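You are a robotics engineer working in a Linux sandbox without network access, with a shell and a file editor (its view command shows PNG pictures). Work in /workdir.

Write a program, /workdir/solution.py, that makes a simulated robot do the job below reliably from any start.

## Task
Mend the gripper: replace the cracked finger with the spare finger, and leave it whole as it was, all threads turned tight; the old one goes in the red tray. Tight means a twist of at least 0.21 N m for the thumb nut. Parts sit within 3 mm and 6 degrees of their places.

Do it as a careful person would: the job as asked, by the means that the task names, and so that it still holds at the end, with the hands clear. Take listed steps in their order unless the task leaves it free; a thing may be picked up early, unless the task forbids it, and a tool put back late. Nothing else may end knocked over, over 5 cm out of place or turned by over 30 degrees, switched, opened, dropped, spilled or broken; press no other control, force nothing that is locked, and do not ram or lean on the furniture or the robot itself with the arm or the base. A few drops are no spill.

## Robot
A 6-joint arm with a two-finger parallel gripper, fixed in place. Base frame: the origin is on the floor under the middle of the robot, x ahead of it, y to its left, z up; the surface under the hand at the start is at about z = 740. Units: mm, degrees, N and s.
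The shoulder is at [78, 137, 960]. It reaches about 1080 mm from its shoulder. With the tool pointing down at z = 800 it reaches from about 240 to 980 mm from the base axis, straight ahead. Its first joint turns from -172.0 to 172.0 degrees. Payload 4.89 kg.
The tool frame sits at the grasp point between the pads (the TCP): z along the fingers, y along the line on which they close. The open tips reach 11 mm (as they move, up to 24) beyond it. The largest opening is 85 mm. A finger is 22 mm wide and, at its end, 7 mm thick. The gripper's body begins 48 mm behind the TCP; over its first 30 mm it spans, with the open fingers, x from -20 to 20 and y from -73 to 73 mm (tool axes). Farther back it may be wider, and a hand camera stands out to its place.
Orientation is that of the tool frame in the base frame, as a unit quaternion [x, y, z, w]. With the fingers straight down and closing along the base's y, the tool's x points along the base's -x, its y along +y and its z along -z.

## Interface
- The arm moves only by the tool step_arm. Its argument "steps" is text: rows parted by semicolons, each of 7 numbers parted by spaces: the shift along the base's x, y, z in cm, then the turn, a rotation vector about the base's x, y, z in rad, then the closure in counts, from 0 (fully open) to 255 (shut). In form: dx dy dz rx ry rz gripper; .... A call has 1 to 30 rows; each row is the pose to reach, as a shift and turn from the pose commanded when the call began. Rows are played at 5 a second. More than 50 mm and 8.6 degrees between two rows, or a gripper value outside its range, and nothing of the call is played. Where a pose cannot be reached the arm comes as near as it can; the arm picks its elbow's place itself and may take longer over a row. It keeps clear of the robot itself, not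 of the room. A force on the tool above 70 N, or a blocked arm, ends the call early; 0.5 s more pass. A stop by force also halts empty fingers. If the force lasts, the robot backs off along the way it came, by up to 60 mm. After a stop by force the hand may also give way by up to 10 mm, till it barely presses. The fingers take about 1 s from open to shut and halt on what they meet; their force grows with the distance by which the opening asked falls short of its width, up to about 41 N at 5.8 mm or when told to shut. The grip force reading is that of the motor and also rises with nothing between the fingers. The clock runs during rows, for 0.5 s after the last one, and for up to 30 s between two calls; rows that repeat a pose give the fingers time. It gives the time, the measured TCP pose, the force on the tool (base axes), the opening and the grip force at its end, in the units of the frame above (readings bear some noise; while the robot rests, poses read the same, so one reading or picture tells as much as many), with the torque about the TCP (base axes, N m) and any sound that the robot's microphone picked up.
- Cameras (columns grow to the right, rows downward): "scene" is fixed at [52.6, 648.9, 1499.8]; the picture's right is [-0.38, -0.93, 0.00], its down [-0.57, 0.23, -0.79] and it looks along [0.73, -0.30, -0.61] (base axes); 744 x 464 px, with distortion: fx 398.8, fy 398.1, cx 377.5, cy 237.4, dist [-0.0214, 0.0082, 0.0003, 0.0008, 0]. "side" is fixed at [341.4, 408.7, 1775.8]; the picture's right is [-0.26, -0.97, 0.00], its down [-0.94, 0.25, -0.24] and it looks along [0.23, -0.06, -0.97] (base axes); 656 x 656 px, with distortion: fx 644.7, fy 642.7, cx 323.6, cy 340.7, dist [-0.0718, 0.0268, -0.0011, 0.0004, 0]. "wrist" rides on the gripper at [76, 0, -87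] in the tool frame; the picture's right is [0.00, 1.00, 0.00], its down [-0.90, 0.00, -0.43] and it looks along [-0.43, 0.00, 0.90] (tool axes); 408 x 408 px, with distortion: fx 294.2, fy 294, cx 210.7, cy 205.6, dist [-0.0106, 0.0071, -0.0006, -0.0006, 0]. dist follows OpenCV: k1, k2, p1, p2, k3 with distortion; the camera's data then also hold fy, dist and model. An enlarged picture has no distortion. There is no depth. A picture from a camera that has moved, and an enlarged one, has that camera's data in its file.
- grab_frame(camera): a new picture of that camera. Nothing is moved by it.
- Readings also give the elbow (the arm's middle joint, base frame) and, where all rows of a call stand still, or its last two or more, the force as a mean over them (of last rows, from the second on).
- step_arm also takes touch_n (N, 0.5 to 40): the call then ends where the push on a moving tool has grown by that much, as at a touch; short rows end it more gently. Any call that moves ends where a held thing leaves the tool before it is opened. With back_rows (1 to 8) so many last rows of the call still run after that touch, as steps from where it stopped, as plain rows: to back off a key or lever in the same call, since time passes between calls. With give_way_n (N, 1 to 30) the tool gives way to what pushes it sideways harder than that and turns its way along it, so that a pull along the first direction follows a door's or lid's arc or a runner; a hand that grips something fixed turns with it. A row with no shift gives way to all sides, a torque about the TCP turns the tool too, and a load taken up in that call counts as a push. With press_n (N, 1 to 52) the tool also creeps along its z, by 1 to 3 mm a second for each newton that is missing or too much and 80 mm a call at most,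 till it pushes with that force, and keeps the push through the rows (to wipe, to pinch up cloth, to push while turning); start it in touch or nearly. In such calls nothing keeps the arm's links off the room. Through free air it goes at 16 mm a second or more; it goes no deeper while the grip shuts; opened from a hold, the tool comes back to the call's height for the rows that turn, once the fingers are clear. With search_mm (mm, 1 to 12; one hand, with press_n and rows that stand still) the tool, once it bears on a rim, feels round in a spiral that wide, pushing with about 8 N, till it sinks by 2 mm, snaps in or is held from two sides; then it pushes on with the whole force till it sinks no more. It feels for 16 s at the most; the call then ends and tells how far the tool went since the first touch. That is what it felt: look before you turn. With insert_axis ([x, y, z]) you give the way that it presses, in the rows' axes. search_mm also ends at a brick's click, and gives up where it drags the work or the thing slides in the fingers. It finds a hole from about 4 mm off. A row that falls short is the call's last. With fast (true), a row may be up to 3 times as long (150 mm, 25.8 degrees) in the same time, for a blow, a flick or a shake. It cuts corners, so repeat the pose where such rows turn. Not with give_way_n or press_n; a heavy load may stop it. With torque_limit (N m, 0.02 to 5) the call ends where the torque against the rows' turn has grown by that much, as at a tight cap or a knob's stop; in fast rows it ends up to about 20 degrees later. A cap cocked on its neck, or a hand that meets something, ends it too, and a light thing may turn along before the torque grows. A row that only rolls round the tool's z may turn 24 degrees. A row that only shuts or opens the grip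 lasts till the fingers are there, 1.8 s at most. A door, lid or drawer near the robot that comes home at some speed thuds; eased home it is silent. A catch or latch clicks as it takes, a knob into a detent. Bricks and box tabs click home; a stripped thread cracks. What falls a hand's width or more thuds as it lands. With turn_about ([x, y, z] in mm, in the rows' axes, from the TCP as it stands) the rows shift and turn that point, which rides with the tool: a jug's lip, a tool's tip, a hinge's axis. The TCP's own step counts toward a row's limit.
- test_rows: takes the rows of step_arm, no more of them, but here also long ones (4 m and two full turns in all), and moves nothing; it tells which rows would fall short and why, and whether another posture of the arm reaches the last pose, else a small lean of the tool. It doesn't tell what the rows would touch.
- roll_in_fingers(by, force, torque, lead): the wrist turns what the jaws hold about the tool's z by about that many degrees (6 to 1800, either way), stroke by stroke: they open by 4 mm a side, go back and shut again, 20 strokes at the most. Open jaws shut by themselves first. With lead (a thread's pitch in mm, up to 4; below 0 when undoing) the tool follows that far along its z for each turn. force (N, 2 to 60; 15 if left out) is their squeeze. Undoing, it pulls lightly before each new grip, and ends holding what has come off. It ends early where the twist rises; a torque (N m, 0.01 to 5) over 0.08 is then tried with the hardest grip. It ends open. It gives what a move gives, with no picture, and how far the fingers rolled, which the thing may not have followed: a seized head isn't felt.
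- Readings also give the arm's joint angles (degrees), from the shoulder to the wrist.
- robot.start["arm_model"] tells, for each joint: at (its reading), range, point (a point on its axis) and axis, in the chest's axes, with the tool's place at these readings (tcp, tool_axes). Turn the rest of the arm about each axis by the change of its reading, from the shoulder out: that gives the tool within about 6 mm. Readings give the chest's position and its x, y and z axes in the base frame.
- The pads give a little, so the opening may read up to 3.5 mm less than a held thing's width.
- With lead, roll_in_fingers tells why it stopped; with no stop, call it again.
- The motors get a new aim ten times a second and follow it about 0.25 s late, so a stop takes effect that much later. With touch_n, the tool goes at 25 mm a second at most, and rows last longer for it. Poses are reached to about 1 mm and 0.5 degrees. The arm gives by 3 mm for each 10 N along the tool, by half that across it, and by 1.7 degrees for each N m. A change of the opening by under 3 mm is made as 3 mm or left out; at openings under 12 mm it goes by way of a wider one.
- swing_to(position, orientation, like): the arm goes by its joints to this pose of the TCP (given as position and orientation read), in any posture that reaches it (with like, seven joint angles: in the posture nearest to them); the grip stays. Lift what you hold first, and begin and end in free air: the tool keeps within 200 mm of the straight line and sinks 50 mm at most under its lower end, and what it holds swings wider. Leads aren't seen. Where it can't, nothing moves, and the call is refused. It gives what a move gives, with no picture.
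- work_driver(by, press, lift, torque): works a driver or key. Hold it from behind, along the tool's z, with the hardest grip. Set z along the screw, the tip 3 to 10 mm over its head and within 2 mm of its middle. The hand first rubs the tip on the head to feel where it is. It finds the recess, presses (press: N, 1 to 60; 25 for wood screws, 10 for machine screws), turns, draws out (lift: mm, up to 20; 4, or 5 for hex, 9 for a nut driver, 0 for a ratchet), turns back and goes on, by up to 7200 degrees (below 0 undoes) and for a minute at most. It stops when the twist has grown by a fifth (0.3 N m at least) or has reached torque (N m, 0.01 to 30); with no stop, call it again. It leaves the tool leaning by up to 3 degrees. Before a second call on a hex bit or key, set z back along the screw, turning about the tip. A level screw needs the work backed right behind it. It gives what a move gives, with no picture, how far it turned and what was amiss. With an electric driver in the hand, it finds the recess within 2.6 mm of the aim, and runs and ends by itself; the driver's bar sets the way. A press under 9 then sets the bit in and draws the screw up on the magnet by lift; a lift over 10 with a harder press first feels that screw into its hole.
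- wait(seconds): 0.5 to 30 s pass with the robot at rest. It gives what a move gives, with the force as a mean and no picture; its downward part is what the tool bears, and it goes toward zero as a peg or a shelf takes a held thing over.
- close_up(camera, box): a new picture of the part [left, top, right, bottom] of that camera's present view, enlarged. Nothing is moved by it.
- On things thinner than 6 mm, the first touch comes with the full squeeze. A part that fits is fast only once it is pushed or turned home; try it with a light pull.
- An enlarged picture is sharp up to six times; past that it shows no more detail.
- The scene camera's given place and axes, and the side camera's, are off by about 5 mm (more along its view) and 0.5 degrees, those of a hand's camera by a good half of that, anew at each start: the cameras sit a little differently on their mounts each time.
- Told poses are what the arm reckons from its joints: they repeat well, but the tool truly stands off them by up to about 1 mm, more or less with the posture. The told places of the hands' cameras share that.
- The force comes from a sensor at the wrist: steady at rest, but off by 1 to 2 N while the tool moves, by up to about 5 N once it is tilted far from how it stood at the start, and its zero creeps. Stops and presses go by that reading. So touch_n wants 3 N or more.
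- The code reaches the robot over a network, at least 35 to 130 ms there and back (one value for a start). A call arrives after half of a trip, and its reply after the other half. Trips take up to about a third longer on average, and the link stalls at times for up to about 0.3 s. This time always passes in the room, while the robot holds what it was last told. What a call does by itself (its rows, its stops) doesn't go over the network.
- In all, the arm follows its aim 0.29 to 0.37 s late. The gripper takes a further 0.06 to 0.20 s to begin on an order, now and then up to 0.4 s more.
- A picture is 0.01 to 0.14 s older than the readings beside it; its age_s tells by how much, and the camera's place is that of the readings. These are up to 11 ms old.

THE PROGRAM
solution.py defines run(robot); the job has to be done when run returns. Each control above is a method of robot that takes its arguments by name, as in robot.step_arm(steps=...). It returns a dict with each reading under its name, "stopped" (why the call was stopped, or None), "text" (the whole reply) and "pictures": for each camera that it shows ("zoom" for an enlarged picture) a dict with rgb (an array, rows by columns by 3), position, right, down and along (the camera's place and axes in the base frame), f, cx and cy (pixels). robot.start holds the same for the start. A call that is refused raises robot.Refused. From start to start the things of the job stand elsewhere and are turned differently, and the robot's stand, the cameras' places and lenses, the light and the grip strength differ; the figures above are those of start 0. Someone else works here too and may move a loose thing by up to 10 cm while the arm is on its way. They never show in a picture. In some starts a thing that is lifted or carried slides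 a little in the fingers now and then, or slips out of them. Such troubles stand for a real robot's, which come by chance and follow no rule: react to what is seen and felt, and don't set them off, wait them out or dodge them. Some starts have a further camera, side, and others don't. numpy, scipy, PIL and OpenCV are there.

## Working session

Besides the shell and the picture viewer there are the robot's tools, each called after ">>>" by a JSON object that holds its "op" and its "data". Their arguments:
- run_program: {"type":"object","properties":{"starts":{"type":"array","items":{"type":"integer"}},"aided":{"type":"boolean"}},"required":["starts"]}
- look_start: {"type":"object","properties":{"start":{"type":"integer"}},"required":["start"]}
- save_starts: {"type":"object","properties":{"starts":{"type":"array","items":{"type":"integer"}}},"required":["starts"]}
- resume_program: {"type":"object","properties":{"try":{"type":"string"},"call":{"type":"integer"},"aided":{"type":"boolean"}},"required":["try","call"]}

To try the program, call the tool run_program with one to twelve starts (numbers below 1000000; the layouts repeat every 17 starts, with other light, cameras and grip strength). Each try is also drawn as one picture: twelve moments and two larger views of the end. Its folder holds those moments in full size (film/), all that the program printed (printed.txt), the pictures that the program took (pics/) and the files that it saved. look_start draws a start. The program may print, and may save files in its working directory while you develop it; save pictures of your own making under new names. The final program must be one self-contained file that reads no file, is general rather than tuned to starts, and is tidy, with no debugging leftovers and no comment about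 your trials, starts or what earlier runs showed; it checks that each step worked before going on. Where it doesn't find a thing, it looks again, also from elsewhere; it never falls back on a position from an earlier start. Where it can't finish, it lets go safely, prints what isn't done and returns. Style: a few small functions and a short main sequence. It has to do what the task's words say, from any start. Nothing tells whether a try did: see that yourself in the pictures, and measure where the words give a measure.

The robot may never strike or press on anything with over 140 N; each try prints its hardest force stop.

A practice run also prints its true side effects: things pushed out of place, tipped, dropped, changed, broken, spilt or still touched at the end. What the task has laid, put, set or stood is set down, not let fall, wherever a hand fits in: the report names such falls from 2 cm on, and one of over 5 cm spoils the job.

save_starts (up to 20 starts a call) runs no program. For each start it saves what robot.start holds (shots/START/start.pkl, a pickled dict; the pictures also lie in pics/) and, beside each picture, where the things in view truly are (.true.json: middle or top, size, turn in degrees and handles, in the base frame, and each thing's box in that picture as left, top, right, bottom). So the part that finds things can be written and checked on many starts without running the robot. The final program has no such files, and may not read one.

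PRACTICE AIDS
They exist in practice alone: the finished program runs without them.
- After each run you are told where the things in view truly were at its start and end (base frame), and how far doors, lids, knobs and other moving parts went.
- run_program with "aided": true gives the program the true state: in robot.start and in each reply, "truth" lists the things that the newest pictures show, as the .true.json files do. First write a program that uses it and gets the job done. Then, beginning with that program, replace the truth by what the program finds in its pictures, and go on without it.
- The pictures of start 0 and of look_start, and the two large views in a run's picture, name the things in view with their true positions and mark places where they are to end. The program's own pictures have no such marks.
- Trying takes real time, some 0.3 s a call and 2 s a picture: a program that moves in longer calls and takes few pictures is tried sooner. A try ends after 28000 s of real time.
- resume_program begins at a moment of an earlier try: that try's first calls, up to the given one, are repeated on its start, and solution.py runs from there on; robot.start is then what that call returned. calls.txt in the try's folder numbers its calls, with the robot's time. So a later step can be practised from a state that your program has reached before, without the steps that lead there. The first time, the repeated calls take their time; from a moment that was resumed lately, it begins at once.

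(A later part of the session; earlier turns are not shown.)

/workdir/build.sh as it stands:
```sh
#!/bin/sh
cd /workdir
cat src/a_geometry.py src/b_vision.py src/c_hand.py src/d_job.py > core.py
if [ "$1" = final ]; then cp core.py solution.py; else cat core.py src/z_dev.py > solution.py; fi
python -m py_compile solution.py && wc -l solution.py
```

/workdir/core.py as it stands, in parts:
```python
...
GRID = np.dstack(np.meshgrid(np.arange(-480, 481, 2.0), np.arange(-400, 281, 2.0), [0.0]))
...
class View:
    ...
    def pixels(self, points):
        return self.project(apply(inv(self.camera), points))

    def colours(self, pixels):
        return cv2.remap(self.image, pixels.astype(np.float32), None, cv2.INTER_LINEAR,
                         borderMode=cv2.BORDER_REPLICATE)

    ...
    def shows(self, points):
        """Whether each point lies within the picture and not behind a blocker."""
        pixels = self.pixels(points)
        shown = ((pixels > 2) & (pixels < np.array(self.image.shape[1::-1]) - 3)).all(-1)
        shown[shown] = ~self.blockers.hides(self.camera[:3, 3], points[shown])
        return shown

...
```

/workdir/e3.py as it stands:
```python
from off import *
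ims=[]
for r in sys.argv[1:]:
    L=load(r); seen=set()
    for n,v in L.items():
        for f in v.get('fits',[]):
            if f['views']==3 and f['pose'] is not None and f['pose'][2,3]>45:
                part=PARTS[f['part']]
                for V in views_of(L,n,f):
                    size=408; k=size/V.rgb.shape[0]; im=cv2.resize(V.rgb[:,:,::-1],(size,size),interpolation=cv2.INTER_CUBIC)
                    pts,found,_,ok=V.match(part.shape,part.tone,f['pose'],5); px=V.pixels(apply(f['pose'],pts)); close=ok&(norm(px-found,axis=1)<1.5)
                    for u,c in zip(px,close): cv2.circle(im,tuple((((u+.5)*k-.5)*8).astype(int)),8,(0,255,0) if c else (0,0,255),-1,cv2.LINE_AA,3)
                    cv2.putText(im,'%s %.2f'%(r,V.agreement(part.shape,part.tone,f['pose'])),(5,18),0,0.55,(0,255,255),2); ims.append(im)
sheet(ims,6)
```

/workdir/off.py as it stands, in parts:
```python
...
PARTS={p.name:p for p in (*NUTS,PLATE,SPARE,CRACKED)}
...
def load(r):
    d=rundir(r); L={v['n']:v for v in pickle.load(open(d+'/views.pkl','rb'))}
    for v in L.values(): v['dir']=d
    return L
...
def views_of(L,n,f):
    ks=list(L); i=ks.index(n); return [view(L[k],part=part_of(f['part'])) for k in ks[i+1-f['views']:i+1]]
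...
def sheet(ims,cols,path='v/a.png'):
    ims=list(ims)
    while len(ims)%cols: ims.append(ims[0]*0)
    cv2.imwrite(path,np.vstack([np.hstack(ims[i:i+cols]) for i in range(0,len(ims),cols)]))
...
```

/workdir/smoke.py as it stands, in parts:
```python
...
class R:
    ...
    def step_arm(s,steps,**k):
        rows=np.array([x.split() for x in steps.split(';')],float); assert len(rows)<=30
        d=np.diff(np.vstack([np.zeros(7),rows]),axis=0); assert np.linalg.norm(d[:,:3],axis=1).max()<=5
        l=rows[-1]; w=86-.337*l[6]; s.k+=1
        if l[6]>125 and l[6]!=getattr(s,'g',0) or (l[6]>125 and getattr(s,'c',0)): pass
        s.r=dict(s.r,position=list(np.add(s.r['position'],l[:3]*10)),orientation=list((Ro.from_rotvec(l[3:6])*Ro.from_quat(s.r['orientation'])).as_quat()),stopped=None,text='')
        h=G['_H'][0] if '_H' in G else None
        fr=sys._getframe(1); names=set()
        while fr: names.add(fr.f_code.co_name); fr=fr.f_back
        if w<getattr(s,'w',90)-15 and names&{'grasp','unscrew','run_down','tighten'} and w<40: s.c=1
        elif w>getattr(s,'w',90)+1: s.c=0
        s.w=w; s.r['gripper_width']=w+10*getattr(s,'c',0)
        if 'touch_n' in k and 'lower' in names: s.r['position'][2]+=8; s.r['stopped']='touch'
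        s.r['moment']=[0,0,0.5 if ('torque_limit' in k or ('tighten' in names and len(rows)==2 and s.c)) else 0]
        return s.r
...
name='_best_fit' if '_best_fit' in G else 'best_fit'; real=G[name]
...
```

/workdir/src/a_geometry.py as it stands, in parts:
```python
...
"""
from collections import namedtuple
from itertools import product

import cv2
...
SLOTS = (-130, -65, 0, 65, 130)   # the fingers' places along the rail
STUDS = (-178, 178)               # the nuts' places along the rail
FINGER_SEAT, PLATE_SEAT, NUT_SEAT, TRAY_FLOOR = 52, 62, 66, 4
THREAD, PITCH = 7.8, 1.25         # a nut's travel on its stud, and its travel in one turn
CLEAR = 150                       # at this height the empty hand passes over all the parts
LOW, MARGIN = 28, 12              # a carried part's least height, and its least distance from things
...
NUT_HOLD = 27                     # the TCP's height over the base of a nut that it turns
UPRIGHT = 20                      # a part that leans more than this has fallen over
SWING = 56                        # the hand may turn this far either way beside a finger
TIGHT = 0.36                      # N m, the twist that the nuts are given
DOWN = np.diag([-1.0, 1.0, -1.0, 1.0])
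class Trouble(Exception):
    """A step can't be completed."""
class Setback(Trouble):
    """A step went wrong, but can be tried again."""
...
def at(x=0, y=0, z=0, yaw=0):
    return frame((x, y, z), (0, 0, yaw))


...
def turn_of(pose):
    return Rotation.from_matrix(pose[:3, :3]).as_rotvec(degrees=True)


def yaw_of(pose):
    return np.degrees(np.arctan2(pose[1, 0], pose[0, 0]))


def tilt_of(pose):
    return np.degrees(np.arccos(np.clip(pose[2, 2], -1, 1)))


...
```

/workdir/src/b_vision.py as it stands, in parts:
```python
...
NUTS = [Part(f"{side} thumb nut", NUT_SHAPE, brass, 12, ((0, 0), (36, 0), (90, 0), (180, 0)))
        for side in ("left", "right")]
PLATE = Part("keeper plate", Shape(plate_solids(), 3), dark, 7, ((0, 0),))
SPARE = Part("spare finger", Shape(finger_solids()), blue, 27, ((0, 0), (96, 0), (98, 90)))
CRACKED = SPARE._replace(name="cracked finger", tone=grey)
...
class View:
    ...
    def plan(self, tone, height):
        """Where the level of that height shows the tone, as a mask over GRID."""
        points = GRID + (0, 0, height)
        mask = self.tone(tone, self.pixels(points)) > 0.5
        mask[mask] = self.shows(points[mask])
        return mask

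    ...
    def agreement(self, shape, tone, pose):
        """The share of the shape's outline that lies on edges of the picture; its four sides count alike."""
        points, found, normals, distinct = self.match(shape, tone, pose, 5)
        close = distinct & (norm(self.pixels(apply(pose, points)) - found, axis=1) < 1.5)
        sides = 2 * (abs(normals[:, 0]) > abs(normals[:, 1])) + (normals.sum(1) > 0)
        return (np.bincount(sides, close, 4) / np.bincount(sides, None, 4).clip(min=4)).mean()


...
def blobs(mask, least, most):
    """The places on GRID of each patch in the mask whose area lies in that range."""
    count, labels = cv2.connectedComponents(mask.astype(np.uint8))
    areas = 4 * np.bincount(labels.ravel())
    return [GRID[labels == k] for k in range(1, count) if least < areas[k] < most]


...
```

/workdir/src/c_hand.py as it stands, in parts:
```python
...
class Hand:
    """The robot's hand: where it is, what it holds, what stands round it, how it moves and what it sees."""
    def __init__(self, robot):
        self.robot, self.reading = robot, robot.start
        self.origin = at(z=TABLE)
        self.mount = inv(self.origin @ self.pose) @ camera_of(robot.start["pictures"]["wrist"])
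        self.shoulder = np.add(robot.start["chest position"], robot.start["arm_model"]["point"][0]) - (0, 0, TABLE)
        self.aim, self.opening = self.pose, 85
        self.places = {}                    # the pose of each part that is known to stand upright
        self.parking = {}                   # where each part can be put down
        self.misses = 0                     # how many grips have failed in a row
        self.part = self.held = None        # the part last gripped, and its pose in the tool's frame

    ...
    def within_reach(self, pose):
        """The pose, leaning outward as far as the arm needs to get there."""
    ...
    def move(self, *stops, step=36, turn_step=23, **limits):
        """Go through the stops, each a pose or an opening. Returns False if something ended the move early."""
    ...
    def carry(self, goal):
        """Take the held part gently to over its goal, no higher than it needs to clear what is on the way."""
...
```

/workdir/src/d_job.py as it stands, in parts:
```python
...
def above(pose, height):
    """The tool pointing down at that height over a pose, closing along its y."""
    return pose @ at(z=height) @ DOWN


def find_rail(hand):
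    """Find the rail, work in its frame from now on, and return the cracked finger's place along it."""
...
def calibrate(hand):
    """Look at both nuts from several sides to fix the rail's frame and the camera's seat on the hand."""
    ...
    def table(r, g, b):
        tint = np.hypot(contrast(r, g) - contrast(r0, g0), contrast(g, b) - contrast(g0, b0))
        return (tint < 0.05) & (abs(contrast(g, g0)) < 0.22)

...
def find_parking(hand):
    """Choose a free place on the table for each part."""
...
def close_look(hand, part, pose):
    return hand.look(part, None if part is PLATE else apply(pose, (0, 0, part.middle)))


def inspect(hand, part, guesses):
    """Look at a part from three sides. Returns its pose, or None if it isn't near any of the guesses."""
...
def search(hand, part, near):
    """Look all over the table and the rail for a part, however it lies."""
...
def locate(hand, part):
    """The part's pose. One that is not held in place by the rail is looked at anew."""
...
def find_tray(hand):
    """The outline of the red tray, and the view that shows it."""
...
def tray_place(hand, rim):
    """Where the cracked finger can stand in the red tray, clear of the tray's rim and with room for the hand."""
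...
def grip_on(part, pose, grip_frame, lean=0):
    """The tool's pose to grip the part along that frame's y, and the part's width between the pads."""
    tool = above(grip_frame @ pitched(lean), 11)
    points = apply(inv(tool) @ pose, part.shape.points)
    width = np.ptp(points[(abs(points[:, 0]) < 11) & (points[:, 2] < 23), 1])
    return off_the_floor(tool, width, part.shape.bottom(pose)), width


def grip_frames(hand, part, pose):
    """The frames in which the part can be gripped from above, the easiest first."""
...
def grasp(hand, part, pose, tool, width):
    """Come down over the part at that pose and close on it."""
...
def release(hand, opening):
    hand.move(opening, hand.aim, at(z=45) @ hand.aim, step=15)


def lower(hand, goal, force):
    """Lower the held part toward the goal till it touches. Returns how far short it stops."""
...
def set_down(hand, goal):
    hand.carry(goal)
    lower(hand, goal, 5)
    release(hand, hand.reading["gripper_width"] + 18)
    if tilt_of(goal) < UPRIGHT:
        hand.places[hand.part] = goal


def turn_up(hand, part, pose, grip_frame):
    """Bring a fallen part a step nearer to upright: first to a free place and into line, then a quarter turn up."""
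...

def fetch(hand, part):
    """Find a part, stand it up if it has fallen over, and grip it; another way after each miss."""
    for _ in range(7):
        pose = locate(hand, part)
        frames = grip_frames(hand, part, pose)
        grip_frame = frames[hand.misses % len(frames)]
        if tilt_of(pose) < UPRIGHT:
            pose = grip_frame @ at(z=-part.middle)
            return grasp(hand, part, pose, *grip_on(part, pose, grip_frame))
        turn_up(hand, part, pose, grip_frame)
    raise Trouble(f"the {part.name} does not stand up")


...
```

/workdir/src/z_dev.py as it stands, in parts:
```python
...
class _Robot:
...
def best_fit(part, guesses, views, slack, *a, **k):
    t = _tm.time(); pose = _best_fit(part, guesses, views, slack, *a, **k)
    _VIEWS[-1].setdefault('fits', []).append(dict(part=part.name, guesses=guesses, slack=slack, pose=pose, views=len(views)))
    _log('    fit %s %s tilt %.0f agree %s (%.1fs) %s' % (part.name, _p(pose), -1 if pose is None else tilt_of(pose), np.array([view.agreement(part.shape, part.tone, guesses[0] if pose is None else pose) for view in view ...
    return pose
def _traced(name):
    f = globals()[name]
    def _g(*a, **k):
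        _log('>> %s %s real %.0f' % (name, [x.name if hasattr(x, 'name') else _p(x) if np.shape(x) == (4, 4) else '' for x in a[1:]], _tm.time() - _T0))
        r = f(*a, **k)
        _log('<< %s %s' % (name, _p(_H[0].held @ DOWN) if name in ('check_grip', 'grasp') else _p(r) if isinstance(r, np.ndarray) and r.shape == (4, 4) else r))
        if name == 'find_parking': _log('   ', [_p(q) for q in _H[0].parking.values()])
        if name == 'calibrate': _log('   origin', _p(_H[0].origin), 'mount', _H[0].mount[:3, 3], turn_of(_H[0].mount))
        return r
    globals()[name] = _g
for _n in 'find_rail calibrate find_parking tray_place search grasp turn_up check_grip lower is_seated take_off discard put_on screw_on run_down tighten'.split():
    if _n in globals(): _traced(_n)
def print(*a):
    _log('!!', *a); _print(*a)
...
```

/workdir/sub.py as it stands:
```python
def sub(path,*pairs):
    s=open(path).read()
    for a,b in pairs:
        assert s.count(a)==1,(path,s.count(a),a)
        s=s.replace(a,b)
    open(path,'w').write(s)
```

View /workdir/v/a.png

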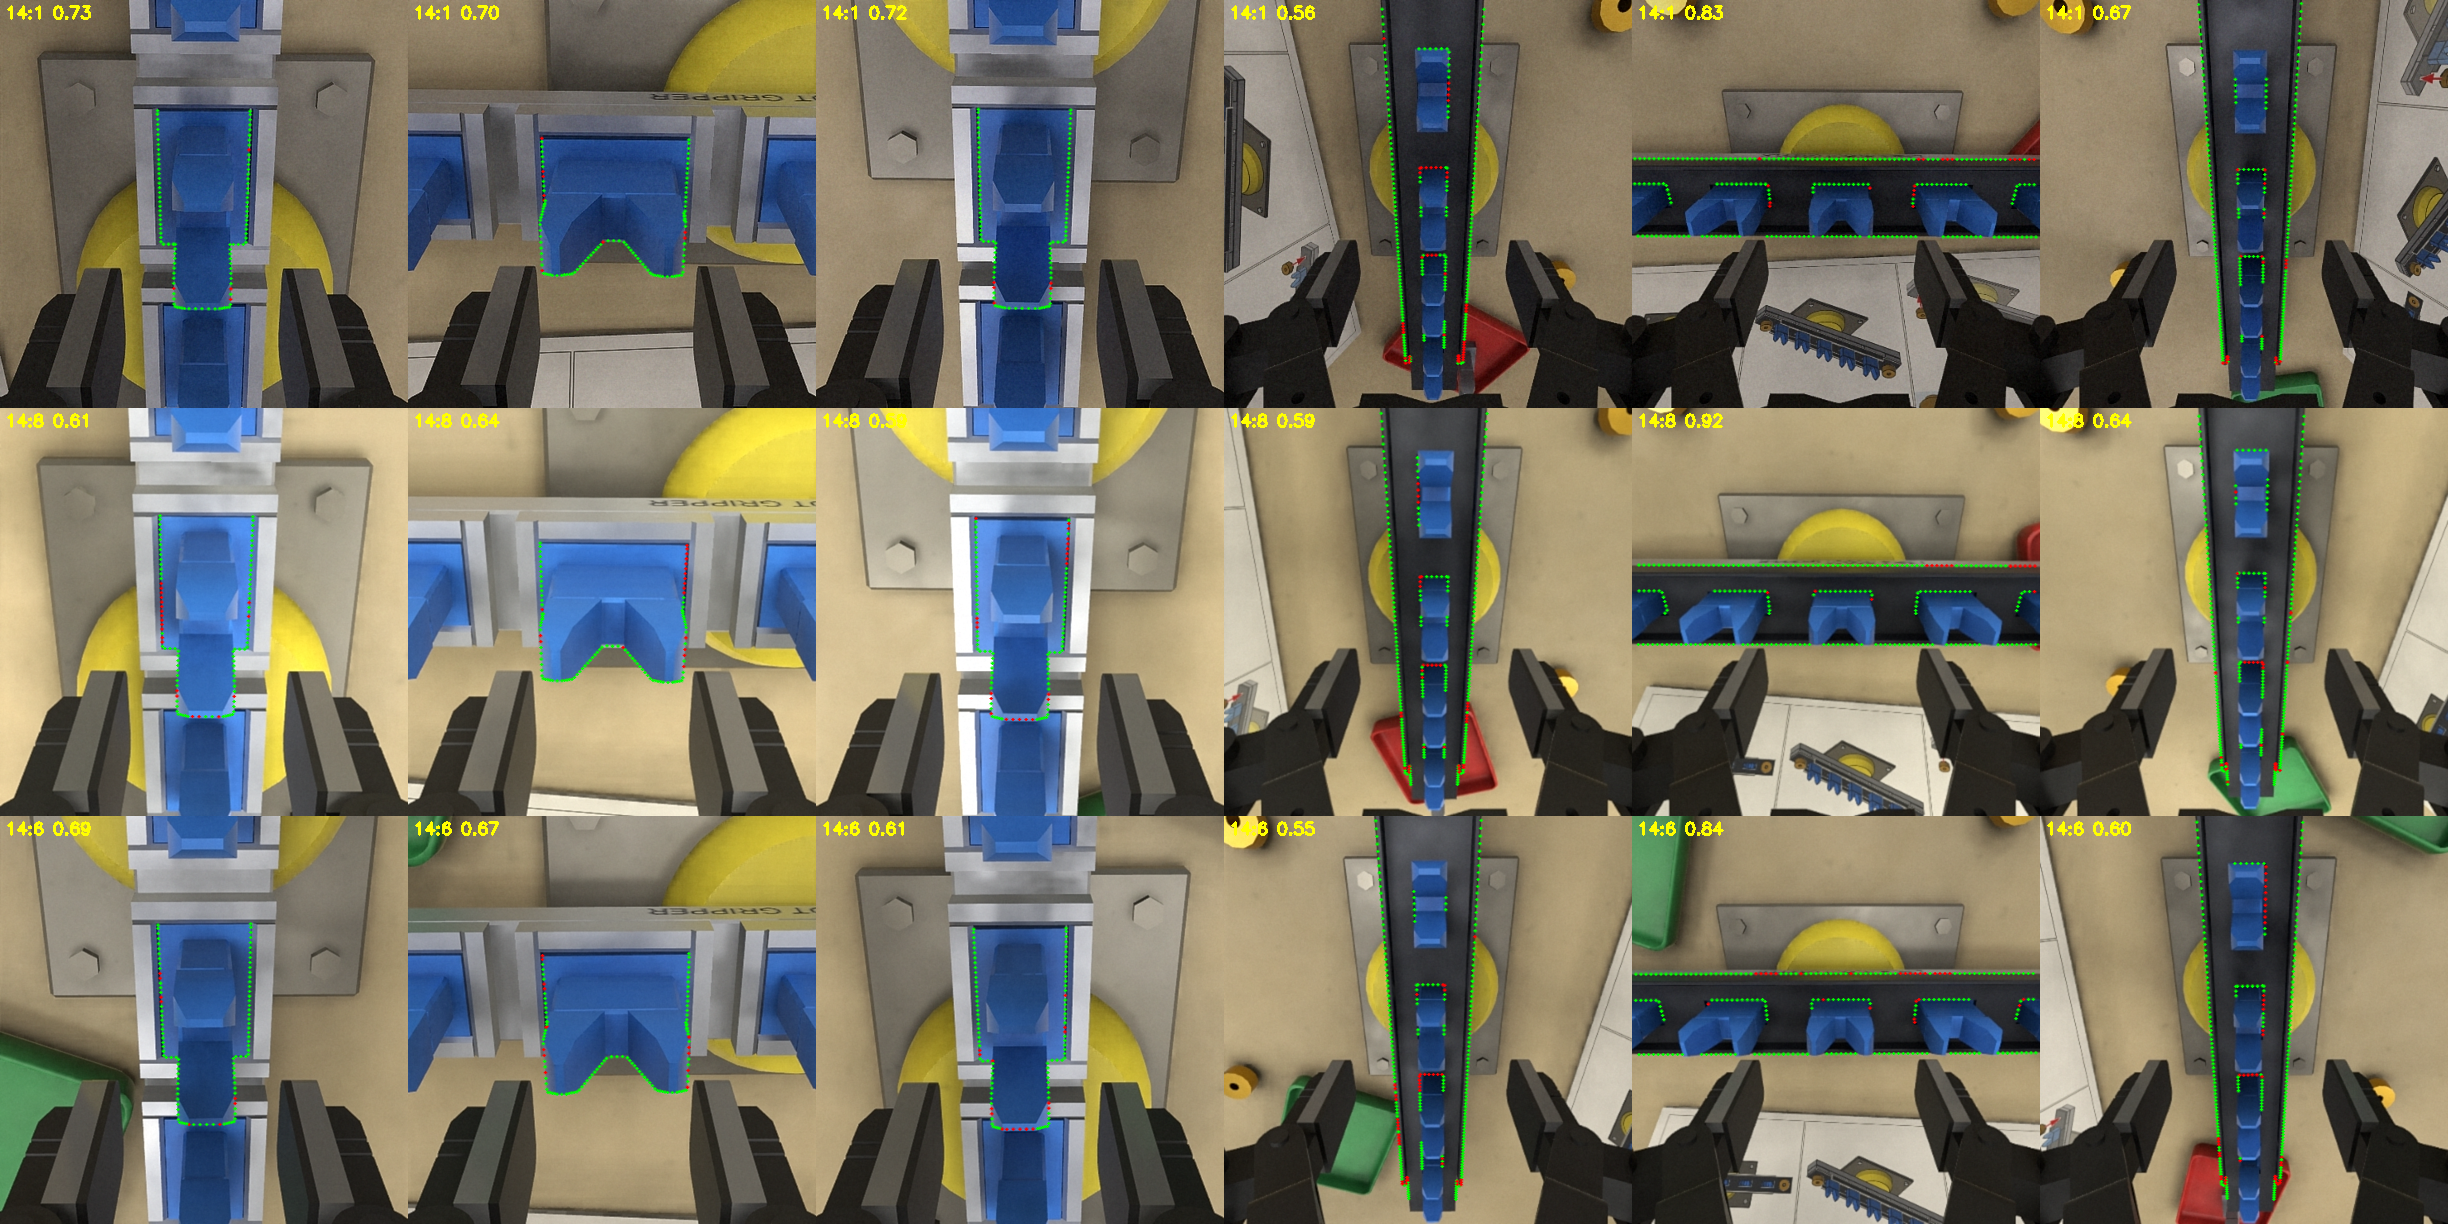

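```bash
cd /workdir && cat > p1.py <<'E'
from sub import sub
sub('src/b_vision.py',
('''        return (np.bincount(sides, close, 4) / np.bincount(sides, None, 4).clip(min=4)).mean()
''','''        weights = 1 / np.bincount(sides, None, 4).clip(min=12)[sides]
        return weights @ close / max(weights.sum(), 3)
'''))
sub('src/c_hand.py',
('''        self.parking = {}                   # where each part can be put down
''','''        self.seats, self.parking = {}, {}   # where each part belongs, and where it can be put down
'''))
s=open('src/d_job.py').read()
i=s.index('def fetch(hand, part):')
s=s[:i]+'''def allow_for_slide(hand):
    """See whether the held part has slid in the fingers, and if so by how much."""
    part, tool = hand.part, hand.pose
    guesses = [tool @ at(x, 0, z) @ hand.held for x, z in ((0, 0), (0, 5), (0, 10), (-7, 0), (7, 0))]
    pose = best_fit(part, guesses, [close_look(hand, part, guesses[0])], (2.5, 0.6, 2.5, 0.5, 0.5, 0.5))
    if pose is not None and norm(pose[:3, 3] - guesses[0][:3, 3]) > 3:
        hand.held = inv(tool) @ pose


def insert(hand, seat, force):
    """Put the held part into a seat that fits it closely."""
    for offset in ((0, 0), (1.2, 0), (-1.2, 0), (0, 1), (0, -1)):
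        hand.carry(seat)
        if hand.part is not SPARE:          # the jaws hide too much of a finger
            allow_for_slide(hand)
        if lower(hand, seat @ at(*offset), force) < 3.5:
            return
    raise Setback(f"the {hand.part.name} does not go into its place")


def is_seated(hand, part):
    pose = inspect(hand, part, [hand.seats[part]])
    if pose is None:
        return False
    hand.places[part], miss = pose, inv(hand.seats[part]) @ pose
    return norm(miss[:2, 3]) < 2.6 and miss[2, 3] < 2 and norm(turn_of(miss)) < 5


# ---------------------------------------------------------------- the threads

def regrip(hand, axis, angle):
    """The stops to let go of the nut, turn the hand to that angle about its axis and grip again."""
    here = yaw_of(inv(axis) @ hand.aim @ DOWN)
    return 40, above(axis @ at(yaw=here), 0), *[above(axis @ at(yaw=angle), 0)] * 2, 19


def unscrew(hand, nut, pose):
    """Turn the nut at that pose off its stud and end up holding it."""
    grasp(hand, nut, pose, above(pose, NUT_HOLD), 29)
    for stroke in range(32):
        axis = pose @ at(z=NUT_HOLD + min(stroke * LEAD, NUT_SEAT + THREAD - pose[2, 3]))
        end = above(axis @ at(yaw=SWING), LEAD)
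        whole = hand.move(*regrip(hand, axis, -SWING), end, at(z=3) @ end)
        if whole and not hand.holding:
            raise Setback(f"the {nut.name} slipped out of the fingers")
        if hand.pose[2, 3] > end[2, 3] + 2 and hand.move(at(z=15) @ end, step=4, touch_n=8) and hand.holding:
            return
    release(hand, 40)
    raise Trouble(f"the {nut.name} does not come off")


def tighten(hand, axis):
    """Turn the nut on by one stroke at most, in small steps. Returns whether that made it tight."""
    hand.move(40, hand.aim)
    slack = hand.twist
    hand.move(*regrip(hand, axis, SWING))
    for angle in range(SWING - 4, -SWING, -4):
        hand.move(*[above(axis @ at(yaw=angle), 0)] * 2)
        if hand.twist > slack + TIGHT:
            return True
    return False


def run_down(hand, seat):
    """Run the held nut, which rests on the stud's tip, down its thread. Returns whether it got tight."""
    hand.move(seat @ at(z=THREAD - 1, yaw=-SWING) @ inv(hand.held), turn_step=8)
    for stroke in range(32):
        axis = seat @ at(z=NUT_HOLD + max(THREAD - stroke * LEAD, 0))
        hand.move(*regrip(hand, axis, SWING))
        if not hand.holding:
            return False
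        free = hand.move(above(axis @ at(yaw=-SWING), -1), turn_step=23 if stroke < 15 else 8, torque_limit=0.12)
        if not free and tighten(hand, axis):
            return True
    return False


# ---------------------------------------------------------------- the steps of the job

def get_ready(hand):
    """Find the gripper, the spare finger and room to work."""
    slot = find_rail(hand)
    calibrate(hand)
    hand.places = {nut: at(x, 0, NUT_SEAT, hand.facing) for nut, x in zip(NUTS, STUDS)}
    hand.places.update({PLATE: at(0, 0, PLATE_SEAT, hand.facing), CRACKED: at(slot, 0, FINGER_SEAT, hand.facing)})
    hand.seats = {**hand.places, SPARE: hand.places[CRACKED]}
    hand.places.update({SPARE._replace(name=f"finger at {x}"): at(x, 0, FINGER_SEAT) for x in SLOTS if x != slot})
    find_parking(hand)
    hand.places[SPARE] = search(hand, SPARE, np.array([270, 0, 0]))


def fetch(hand, part):
    """Find a part, stand it up if it has fallen over, and take it; by another grip after each miss."""
    for _ in range(7):
        pose = locate(hand, part)
        for stud in STUDS * (part in NUTS):
            if norm(pose[:3, 3] - (stud, 0, NUT_SEAT + THREAD / 2)) < 7:
                return unscrew(hand, part, at(stud, 0, pose[2, 3], hand.facing))
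        frames = grip_frames(hand, part, pose)
        grip_frame = frames[hand.misses % len(frames)]
        if tilt_of(pose) < UPRIGHT:
            pose = grip_frame @ at(z=-part.middle)
            return grasp(hand, part, pose, *grip_on(part, pose, grip_frame))
        turn_up(hand, part, pose, grip_frame)
    raise Trouble(f"the {part.name} does not stand up")


def take_off(hand, part):
    """Take a nut or the plate off the rail and put it down on the table."""
    fetch(hand, part)
    set_down(hand, hand.parking[part])


def discard(hand, part):
    """Put the cracked finger into the red tray."""
    for placed in (False, True):
        rim, view = find_tray(hand)
        for patch in blobs(view.plan(part.tone, 20), 400, 4000):
            x, y, _ = patch.mean(0)
            if cv2.pointPolygonTest(rim, (x, y), True) > 12:
                hand.places.setdefault(part, at(x, y, TRAY_FLOOR))
                return
        if not placed:
            goal = tray_place(hand, rim)
            fetch(hand, part)
            set_down(hand, goal)
    raise Setback(f"the {part.name} is not in the red tray")


def put_on(hand, part):
    """Put the spare finger or the plate into its seat on the rail."""
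    fetch(hand, part)
    insert(hand, hand.seats[part], 9)
    release(hand, hand.reading["gripper_width"] + 18)
    if not is_seated(hand, part):
        raise Setback(f"the {part.name} does not sit in its place")


def screw_on(hand, nut):
    """Put a nut on its stud and turn it tight."""
    fetch(hand, nut)
    insert(hand, hand.seats[nut] @ at(z=THREAD), 5)
    tight = run_down(hand, hand.seats[nut])
    release(hand, 40)
    if not (is_seated(hand, nut) and tight):
        raise Setback(f"the {nut.name} is not tight on its seat")


def put_down(hand):
    if hand.holding:
        set_down(hand, hand.parking[hand.part])


def insist(hand, step, part):
    """Do a step. After a setback, put down what is held and try again."""
    for _ in range(6):
        try:
            put_down(hand)
            return step(hand, part)
        except Setback as setback:
            print(f"Setback: {setback}.")
    raise Trouble("it went wrong too often")


def run(robot):
    hand = Hand(robot)
    steps = [(take_off, NUTS[0]), (take_off, NUTS[1]), (take_off, PLATE), (discard, CRACKED),
             (put_on, SPARE), (put_on, PLATE), (screw_on, NUTS[0]), (screw_on, NUTS[1])]
    try:
        get_ready(hand)
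        while steps:
            insist(hand, *steps[0])
            del steps[0]
        print("The gripper is mended.")
    except (Trouble, robot.Refused) as trouble:
        undone = ", ".join(f"{step.__name__.replace('_', ' ')} the {part.name}" for step, part in steps)
        print(f"Stopped: {trouble}. Not done: {undone}.")
    with suppress(Trouble, robot.Refused):
        put_down(hand)
        hand.move(hand.within_reach(at(z=max(250 - hand.aim[2, 3], 0)) @ hand.aim))
'''
open('src/d_job.py','w').write(s)
sub('src/a_geometry.py',
('from collections import namedtuple\n','from collections import namedtuple\nfrom contextlib import suppress\n'),
("THREAD, PITCH = 7.8, 1.25         # a nut's travel on its stud, and its travel in one turn\n","THREAD = 7.8                      # a nut's travel on its stud\n"),
("TIGHT = 0.36 ","LEAD = 1.25 * 2 * SWING / 360     # a nut's travel in one such stroke\nTIGHT = 0.36 "))
sub('src/z_dev.py',("'check_grip', 'grasp'","'allow_for_slide', 'grasp'"),("turn_up check_grip lower","turn_up allow_for_slide lower"))
E
python p1.py && ./build.sh && python smoke.py "discard=lambda hand, part: hand.places.pop(CRACKED)"; python e3.py 14:1 14:8 14:6; cat > e5.py <<'E'
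from off import *
# re-evaluate agreement of every recorded fit
for r in sys.argv[1:]:
    L=load(r); out=''
    for n,v in L.items():
        for f in v.get('fits',[]):
            if 'check_grip' in v['who'] or 'slide' in v['who']: continue
            part=PARTS[f['part']]; Vs=views_of(L,n,f); p=f['pose'] if f['pose'] is not None else f['guesses'][0]
            out+=' %s%d%s %.2f'%(part.name[:2],len(Vs),'!'*(f['pose'] is None),np.mean([V.agreement(part.shape,part.tone,p) for V in Vs]))
    print(r,out)
E
python e5.py 14:0 14:1 14:3 14:5 14:6 14:8
```

```text
1072 solution.py
742
>> search ['spare finger', ''] real 4;>> take_off ['left thumb nut'] real 5;>> take_off ['right thumb nut'] real 6;>> take_off ['keeper plate'] real 8;>> put_on ['spare finger'] real 9;>> put_on ['keeper plate'] real 11;>> screw_on ['left thumb nut'] real 14;>> screw_on ['left thumb nut'] real 16;>> screw_on ['left thumb nut'] real 18;>> screw_on ['left thumb nut'] real 19;>> screw_on ['left thumb nut'] real 21;>> screw_on ['left thumb nut'] real 22;Setback: the left thumb nut is not tight on its seat.
Setback: the left thumb nut is not tight on its seat.
Setback: the left thumb nut is not tight on its seat.
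Setback: the left thumb nut is not tight on its seat.
Setback: the left thumb nut is not tight on its seat.
Setback: the left thumb nut is not tight on its seat.
Stopped: it went wrong too often. Not done:  g the left thumb nut,  g the right thumb nut.
calls 603 sim 0.0 real 23
14:0  sp3 0.79 sp1 0.86 sp3 0.89 ke1 0.94 ke3 0.85 le1 0.95
14:1  sp3 0.96 sp1 0.95 sp3 0.95 ke1 0.92 ke3 0.92 ke3 0.82 le1 0.94
14:3  sp3 0.99 sp1 0.67 sp3 0.84 ke1 0.96 ke3 0.76 le1 0.94
14:5  sp3 0.83 sp1 1.00 sp3 0.86 ke1 0.95 ke3 0.83 le1 0.95
14:6  sp3 0.95 sp1 1.00 sp3 0.88 ke1 0.98 ke3 0.79 le1 0.96
14:8  sp3 0.88 sp1 0.99 sp3 0.82 ke1 0.89 ke3 0.85 le1 0.95
```

```bash
cd /workdir && python - <<'E'
from sub import sub
sub('smoke.py',("        s.r['moment']=","        if 'torque_limit' in k: s.r['stopped']='torque'\n        s.r['moment']="))
sub('src/z_dev.py',("    globals()[name] = _g\n","    _g.__name__ = name; globals()[name] = _g\n"))
E
./build.sh && python smoke.py "discard=lambda hand, part: hand.places.pop(CRACKED)"
```

```text
1072 solution.py
244
>> search ['spare finger', ''] real 4;>> take_off ['left thumb nut'] real 5;>> take_off ['right thumb nut'] real 6;>> take_off ['keeper plate'] real 7;>> put_on ['spare finger'] real 8;>> put_on ['keeper plate'] real 10;>> screw_on ['left thumb nut'] real 12;>> tighten ['[-178.00 0.00 100.80 | yaw ;>> screw_on ['right thumb nut'] real 14;>> tighten ['[178.00 0.00 100.80 | yaw 1;The gripper is mended.
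calls 156 sim 0.0 real 15
```

>>> {"op": "run_program", "data": {"starts": [2,4,7,9,10,11], "aided": true}}

```text
start 2: the program ran to its end; ended at 862 s after 316 calls; force stops 0; side effects: none; picture: runs/015_start2/film.png
truly, at the start (base frame, mm): blue finger middle [640.0, 430.0, 820.0], turned -90.0 degrees; blue finger middle [640.0, 365.0, 820.0], turned -90.0 degrees; blue finger middle [640.0, 300.0, 820.0], turned -90.0 degrees; spare finger middle [538.0, 41.0, 772.0], turned -111.0 degrees; blue finger middle [640.0, 170.0, 820.0], turned -90.0 degrees; keeper plate middle [640.0, 300.0, 809.0], turned -90.0 degrees; thumb nut middle [640.0, 478.0, 815.0], turned -90.0 degrees; thumb nut middle [640.0, 122.0, 815.0], turned -90.0 degrees; cracked finger middle [640.0, 235.0, 820.0], turned -90.0 degrees; red tray top [672.0, 547.0, 744.0], turned -106.0 degrees; green tray middle [538.0, 41.0, 750.0], turned -111.0 degrees
truly, at the end (base frame, mm): blue finger middle [640.0, 430.0, 820.0], turned -90.0 degrees; blue finger middle [640.0, 365.0, 820.0], turned -90.0 degrees; blue finger middle [640.0, 300.0, 820.0], turned -90.0 degrees; spare finger middle [640.0, 235.0, 820.0], turned -90.0 degrees; blue finger middle [640.0, 170.0, 820.0], turned -90.0 degrees; keeper plate middle [640.0, 301.0, 809.0], turned -90.0 degrees; thumb nut middle [640.0, 478.0, 815.0], turned -94.0 degrees; thumb nut middle [640.0, 122.0, 815.0], turned -87.0 degrees; cracked finger middle [673.0, 564.0, 772.0], turned -90.0 degrees; red tray top [672.0, 547.0, 744.0], turned -106.0 degrees; green tray middle [538.0, 41.0, 750.0], turned -111.0 degrees; leaflet middle [908.0, 313.0, 873.0], turned -80.0 degrees
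The gripper is mended.
calls 316 sim 861.5 real 1012

start 4: the program ran to its end; ended at 599 s after 227 calls; force stops 0; side effects: none; picture: runs/015_start4/film.png
truly, at the start (base frame, mm): blue finger middle [640.0, 480.0, 820.0], turned -90.0 degrees; blue finger middle [640.0, 415.0, 820.0], turned -90.0 degrees; blue finger middle [640.0, 350.0, 820.0], turned -90.0 degrees; spare finger middle [750.0, 72.0, 772.0], turned -123.0 degrees; blue finger middle [640.0, 220.0, 820.0], turned -90.0 degrees; keeper plate middle [640.0, 350.0, 809.0], turned -90.0 degrees; thumb nut middle [640.0, 528.0, 815.0], turned -90.0 degrees; thumb nut middle [640.0, 172.0, 815.0], turned -90.0 degrees; cracked finger middle [640.0, 285.0, 820.0], turned -90.0 degrees; red tray top [545.0, 543.0, 744.0], turned 94.0 degrees
truly, at the end (base frame, mm): blue finger middle [640.0, 480.0, 820.0], turned -90.0 degrees; blue finger middle [640.0, 415.0, 820.0], turned -90.0 degrees; blue finger middle [640.0, 350.0, 820.0], turned -90.0 degrees; spare finger middle [750.0, 72.0, 772.0], turned -123.0 degrees; blue finger middle [640.0, 220.0, 820.0], turned -90.0 degrees; keeper plate middle [380.0, 350.0, 747.0], turned -90.0 degrees; thumb nut middle [520.0, 434.0, 749.0], turned -68.0 degrees; thumb nut middle [520.0, 240.0, 749.0], turned -67.0 degrees; cracked finger middle [540.0, 560.0, 772.0], turned -90.0 degrees; red tray top [545.0, 543.0, 744.0], turned 94.0 degrees; red tray middle [545.0, 543.0, 750.0], turned 94.0 degrees; leaflet middle [866.0, 441.0, 873.0], turned -90.0 degrees
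Setback: the cracked finger is not in the red tray.
Setback: the cracked finger is not in the red tray.
Setback: the cracked finger is not in the red tray.
Setback: the cracked finger is not in the red tray.
Setback: the cracked finger is not in the red tray.
Setback: the cracked finger is not in the red tray.
Stopped: it went wrong too often. Not done: discard the cracked finger, put on the spare finger, put on the keeper plate, screw on the left thumb nut, screw on the right thumb nut.
calls 227 sim 599.3 real 617

start 7: the program ran to its end; ended at 990 s after 372 calls; force stops 0; side effects: none; picture: runs/015_start7/film.png
truly, at the start (base frame, mm): blue finger middle [690.0, 580.0, 820.0], turned -90.0 degrees; blue finger middle [690.0, 515.0, 820.0], turned -90.0 degrees; blue finger middle [690.0, 450.0, 820.0], turned -90.0 degrees; spare finger middle [737.0, 142.0, 772.0], turned -119.0 degrees; blue finger middle [690.0, 320.0, 820.0], turned -90.0 degrees; keeper plate middle [690.0, 450.0, 809.0], turned -90.0 degrees; thumb nut middle [690.0, 628.0, 815.0], turned -90.0 degrees; thumb nut middle [690.0, 272.0, 815.0], turned -90.0 degrees; cracked finger middle [690.0, 385.0, 820.0], turned -90.0 degrees; red tray top [587.0, 605.0, 744.0], turned -38.0 degrees; red tray middle [587.0, 605.0, 750.0], turned -38.0 degrees
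truly, at the end (base frame, mm): blue finger middle [690.0, 580.0, 820.0], turned -90.0 degrees; blue finger middle [690.0, 515.0, 820.0], turned -90.0 degrees; blue finger middle [690.0, 450.0, 820.0], turned -90.0 degrees; spare finger middle [690.0, 385.0, 820.0], turned 90.0 degrees; blue finger middle [690.0, 320.0, 820.0], turned -90.0 degrees; keeper plate middle [690.0, 450.0, 809.0], turned -90.0 degrees; thumb nut middle [690.0, 628.0, 815.0], turned -91.0 degrees; thumb nut middle [690.0, 272.0, 815.0], turned -75.0 degrees; cracked finger middle [566.0, 617.0, 772.0], turned -90.0 degrees; red tray top [587.0, 605.0, 744.0], turned -38.0 degrees; green tray middle [737.0, 142.0, 750.0], turned -119.0 degrees; leaflet middle [948.0, 490.0, 873.0], turned -90.0 degrees; red tray middle [587.0, 605.0, 750.0], turned -38.0 degrees
Setback: the spare finger did not get to its place.
The gripper is mended.
calls 372 sim 990.2 real 1087

start 9: the program ran to its end; ended at 860 s after 316 calls; force stops 0; side effects: none; picture: runs/015_start9/film.png
truly, at the start (base frame, mm): blue finger middle [740.0, 480.0, 820.0], turned -90.0 degrees; blue finger middle [740.0, 415.0, 820.0], turned -90.0 degrees; blue finger middle [740.0, 350.0, 820.0], turned -90.0 degrees; spare finger middle [632.0, 45.0, 772.0], turned -84.0 degrees; blue finger middle [740.0, 220.0, 820.0], turned -90.0 degrees; keeper plate middle [740.0, 350.0, 809.0], turned -90.0 degrees; thumb nut middle [740.0, 528.0, 815.0], turned -90.0 degrees; thumb nut middle [740.0, 172.0, 815.0], turned -90.0 degrees; cracked finger middle [740.0, 285.0, 820.0], turned -90.0 degrees; red tray top [752.0, 564.0, 744.0], turned 124.0 degrees; green tray middle [632.0, 45.0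, 750.0], turned -84.0 degrees
truly, at the end (base frame, mm): blue finger middle [740.0, 480.0, 820.0], turned -89.0 degrees; blue finger middle [740.0, 415.0, 820.0], turned -90.0 degrees; blue finger middle [740.0, 350.0, 820.0], turned -90.0 degrees; spare finger middle [740.0, 285.0, 820.0], turned -90.0 degrees; blue finger middle [740.0, 220.0, 820.0], turned -90.0 degrees; keeper plate middle [740.0, 350.0, 809.0], turned -90.0 degrees; thumb nut middle [740.0, 528.0, 815.0], turned -95.0 degrees; thumb nut middle [740.0, 172.0, 815.0], turned -91.0 degrees; cracked finger middle [748.0, 584.0, 772.0], turned 90.0 degrees; red tray top [752.0, 564.0, 744.0], turned 124.0 degrees; green tray middle [632.0, 45.0, 750.0], turned -84.0 degrees; leaflet middle [1020.0, 329.0, 873.0], turned -90.0 degrees
The gripper is mended.
calls 316 sim 860.0 real 1031

start 10: the program ran to its end; ended at 886 s after 313 calls; force stops 0; side effects: none; picture: runs/015_start10/film.png
truly, at the start (base frame, mm): blue finger middle [690.0, 430.0, 820.0], turned -90.0 degrees; blue finger middle [690.0, 365.0, 820.0], turned -90.0 degrees; blue finger middle [690.0, 300.0, 820.0], turned -90.0 degrees; spare finger middle [665.0, 7.0, 772.0], turned -126.0 degrees; blue finger middle [690.0, 170.0, 820.0], turned -90.0 degrees; keeper plate middle [690.0, 300.0, 809.0], turned -90.0 degrees; thumb nut middle [690.0, 478.0, 815.0], turned -90.0 degrees; thumb nut middle [690.0, 122.0, 815.0], turned -90.0 degrees; cracked finger middle [690.0, 235.0, 820.0], turned -90.0 degrees; red tray top [678.0, 525.0, 744.0], turned 37.0 degrees; green tray middle [665.0, 7.0, 750.0], turned -126.0 degrees; leaflet middle [898.0, 239.0, 873.0], turned -84.0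 degrees
truly, at the end (base frame, mm): blue finger middle [690.0, 430.0, 820.0], turned -90.0 degrees; blue finger middle [690.0, 365.0, 820.0], turned -90.0 degrees; blue finger middle [690.0, 300.0, 820.0], turned -90.0 degrees; spare finger middle [690.0, 235.0, 820.0], turned -90.0 degrees; blue finger middle [690.0, 170.0, 820.0], turned -90.0 degrees; keeper plate middle [690.0, 300.0, 809.0], turned -90.0 degrees; thumb nut middle [690.0, 478.0, 815.0], turned -87.0 degrees; thumb nut middle [690.0, 122.0, 815.0], turned -90.0 degrees; cracked finger middle [673.0, 534.0, 772.0], turned 90.0 degrees; red tray top [678.0, 525.0, 744.0], turned 37.0 degrees; green tray middle [665.0, 7.0, 750.0], turned -126.0 degrees; leaflet middle [898.0, 239.0, 873.0], turned -84.0 degrees
The gripper is mended.
calls 313 sim 886.4 real 1002

start 11: the program ran to its end; ended at 597 s after 234 calls; force stops 0; side effects: none; picture: runs/015_start11/film.png
truly, at the start (base frame, mm): blue finger middle [640.0, 380.0, 820.0], turned -90.0 degrees; blue finger middle [640.0, 315.0, 820.0], turned -90.0 degrees; blue finger middle [640.0, 250.0, 820.0], turned -90.0 degrees; spare finger middle [770.0, -58.0, 772.0], turned -61.0 degrees; blue finger middle [640.0, 120.0, 820.0], turned -90.0 degrees; keeper plate middle [640.0, 250.0, 809.0], turned -90.0 degrees; thumb nut middle [640.0, 428.0, 815.0], turned -90.0 degrees; thumb nut middle [640.0, 72.0, 815.0], turned -90.0 degrees; cracked finger middle [640.0, 185.0, 820.0], turned -90.0 degrees; red tray top [602.0, 467.0, 744.0], turned 67.0 degrees; leaflet middle [858.0, 322.0, 873.0], turned -91.0 degrees; green tray middle [770.0, -58.0, 750.0], turned -61.0 degrees; red tray middle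 [602.0, 467.0, 750.0], turned 67.0 degrees
truly, at the end (base frame, mm): blue finger middle [640.0, 380.0, 820.0], turned -90.0 degrees; blue finger middle [640.0, 315.0, 820.0], turned -90.0 degrees; blue finger middle [640.0, 250.0, 820.0], turned -90.0 degrees; spare finger middle [770.0, -58.0, 772.0], turned -61.0 degrees; blue finger middle [640.0, 120.0, 820.0], turned -90.0 degrees; keeper plate middle [380.0, 249.0, 747.0], turned -90.0 degrees; thumb nut middle [521.0, 360.0, 749.0], turned -68.0 degrees; thumb nut middle [520.0, 140.0, 749.0], turned 46.0 degrees; cracked finger middle [606.0, 484.0, 772.0], turned 120.0 degrees; red tray top [602.0, 467.0, 744.0], turned 67.0 degrees; red tray middle [602.0, 467.0, 750.0], turned 67.0 degrees; leaflet middle [858.0, 322.0, 873.0], turned -91.0 degrees
Setback: the right thumb nut did not get to its place.
Setback: the cracked finger is not in the red tray.
Setback: the cracked finger is not in the red tray.
Setback: the cracked finger is not in the red tray.
Setback: the cracked finger is not in the red tray.
Setback: the cracked finger is not in the red tray.
Setback: the cracked finger is not in the red tray.
Stopped: it went wrong too often. Not done: discard the cracked finger, put on the spare finger, put on the keeper plate, screw on the left thumb nut, screw on the right thumb nut.
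calls 234 sim 596.8 real 645
```

```bash
cd /workdir && cat > e6.py <<'E'
from off import *
ims=[]
for r in sys.argv[1:]:
    L=load(r); ks=[n for n,v in L.items() if 'find_tray' in v['who']]
    for n in ks[1:2]:
        V=view(L[n],part=CRACKED)
        plan=V.colours(V.pixels(GRID+(0,0,20)))[:,:,::-1].clip(0,255).astype(np.uint8)
        m=V.plan(red,20); g=V.plan(grey,20); o=plan.copy(); o[m]=(0,0,255); o[g]=(255,255,0); o[~V.shows(GRID+(0,0,20))]//=3
        c=lambda a: cv2.resize(a[150:270,60:180][::-1],(408,408),interpolation=0)
        ims+=[V.rgb[:,:,::-1],c(plan),c(o)]
        print(r,n,[(len(p)*4,p.mean(0)[:2]) for p in blobs(g,100,40000)],[(len(p)*4) for p in blobs(m,1000,40000)])
sheet(ims,6)
E
python e6.py 15:4 15:11 15:2 15:9 15:7 15:10
```

```text
15:4 126 [(6372, array([ -96.07, -254.53])), (300, array([-196.69, -107.79])), (224, array([-220.54,  -92.89])), (292, array([-249.95,  192.52]))] [12316]
15:11 143 [(6060, array([ -89.78, -252.45])), (208, array([-245.31,  -32.81])), (392, array([-225.04,  -36.2 ]))] [11188]
15:2 127 [(5864, array([-104.2 , -253.02])), (688, array([-261.  ,   32.05]))] [12316]
15:9 126 [(888, array([-233.14,    6.45]))] [10000]
15:7 113 [] []
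15:10 126 [(6908, array([ -91.33, -254.29])), (956, array([-232.45,  -17.72]))] [11364]
```

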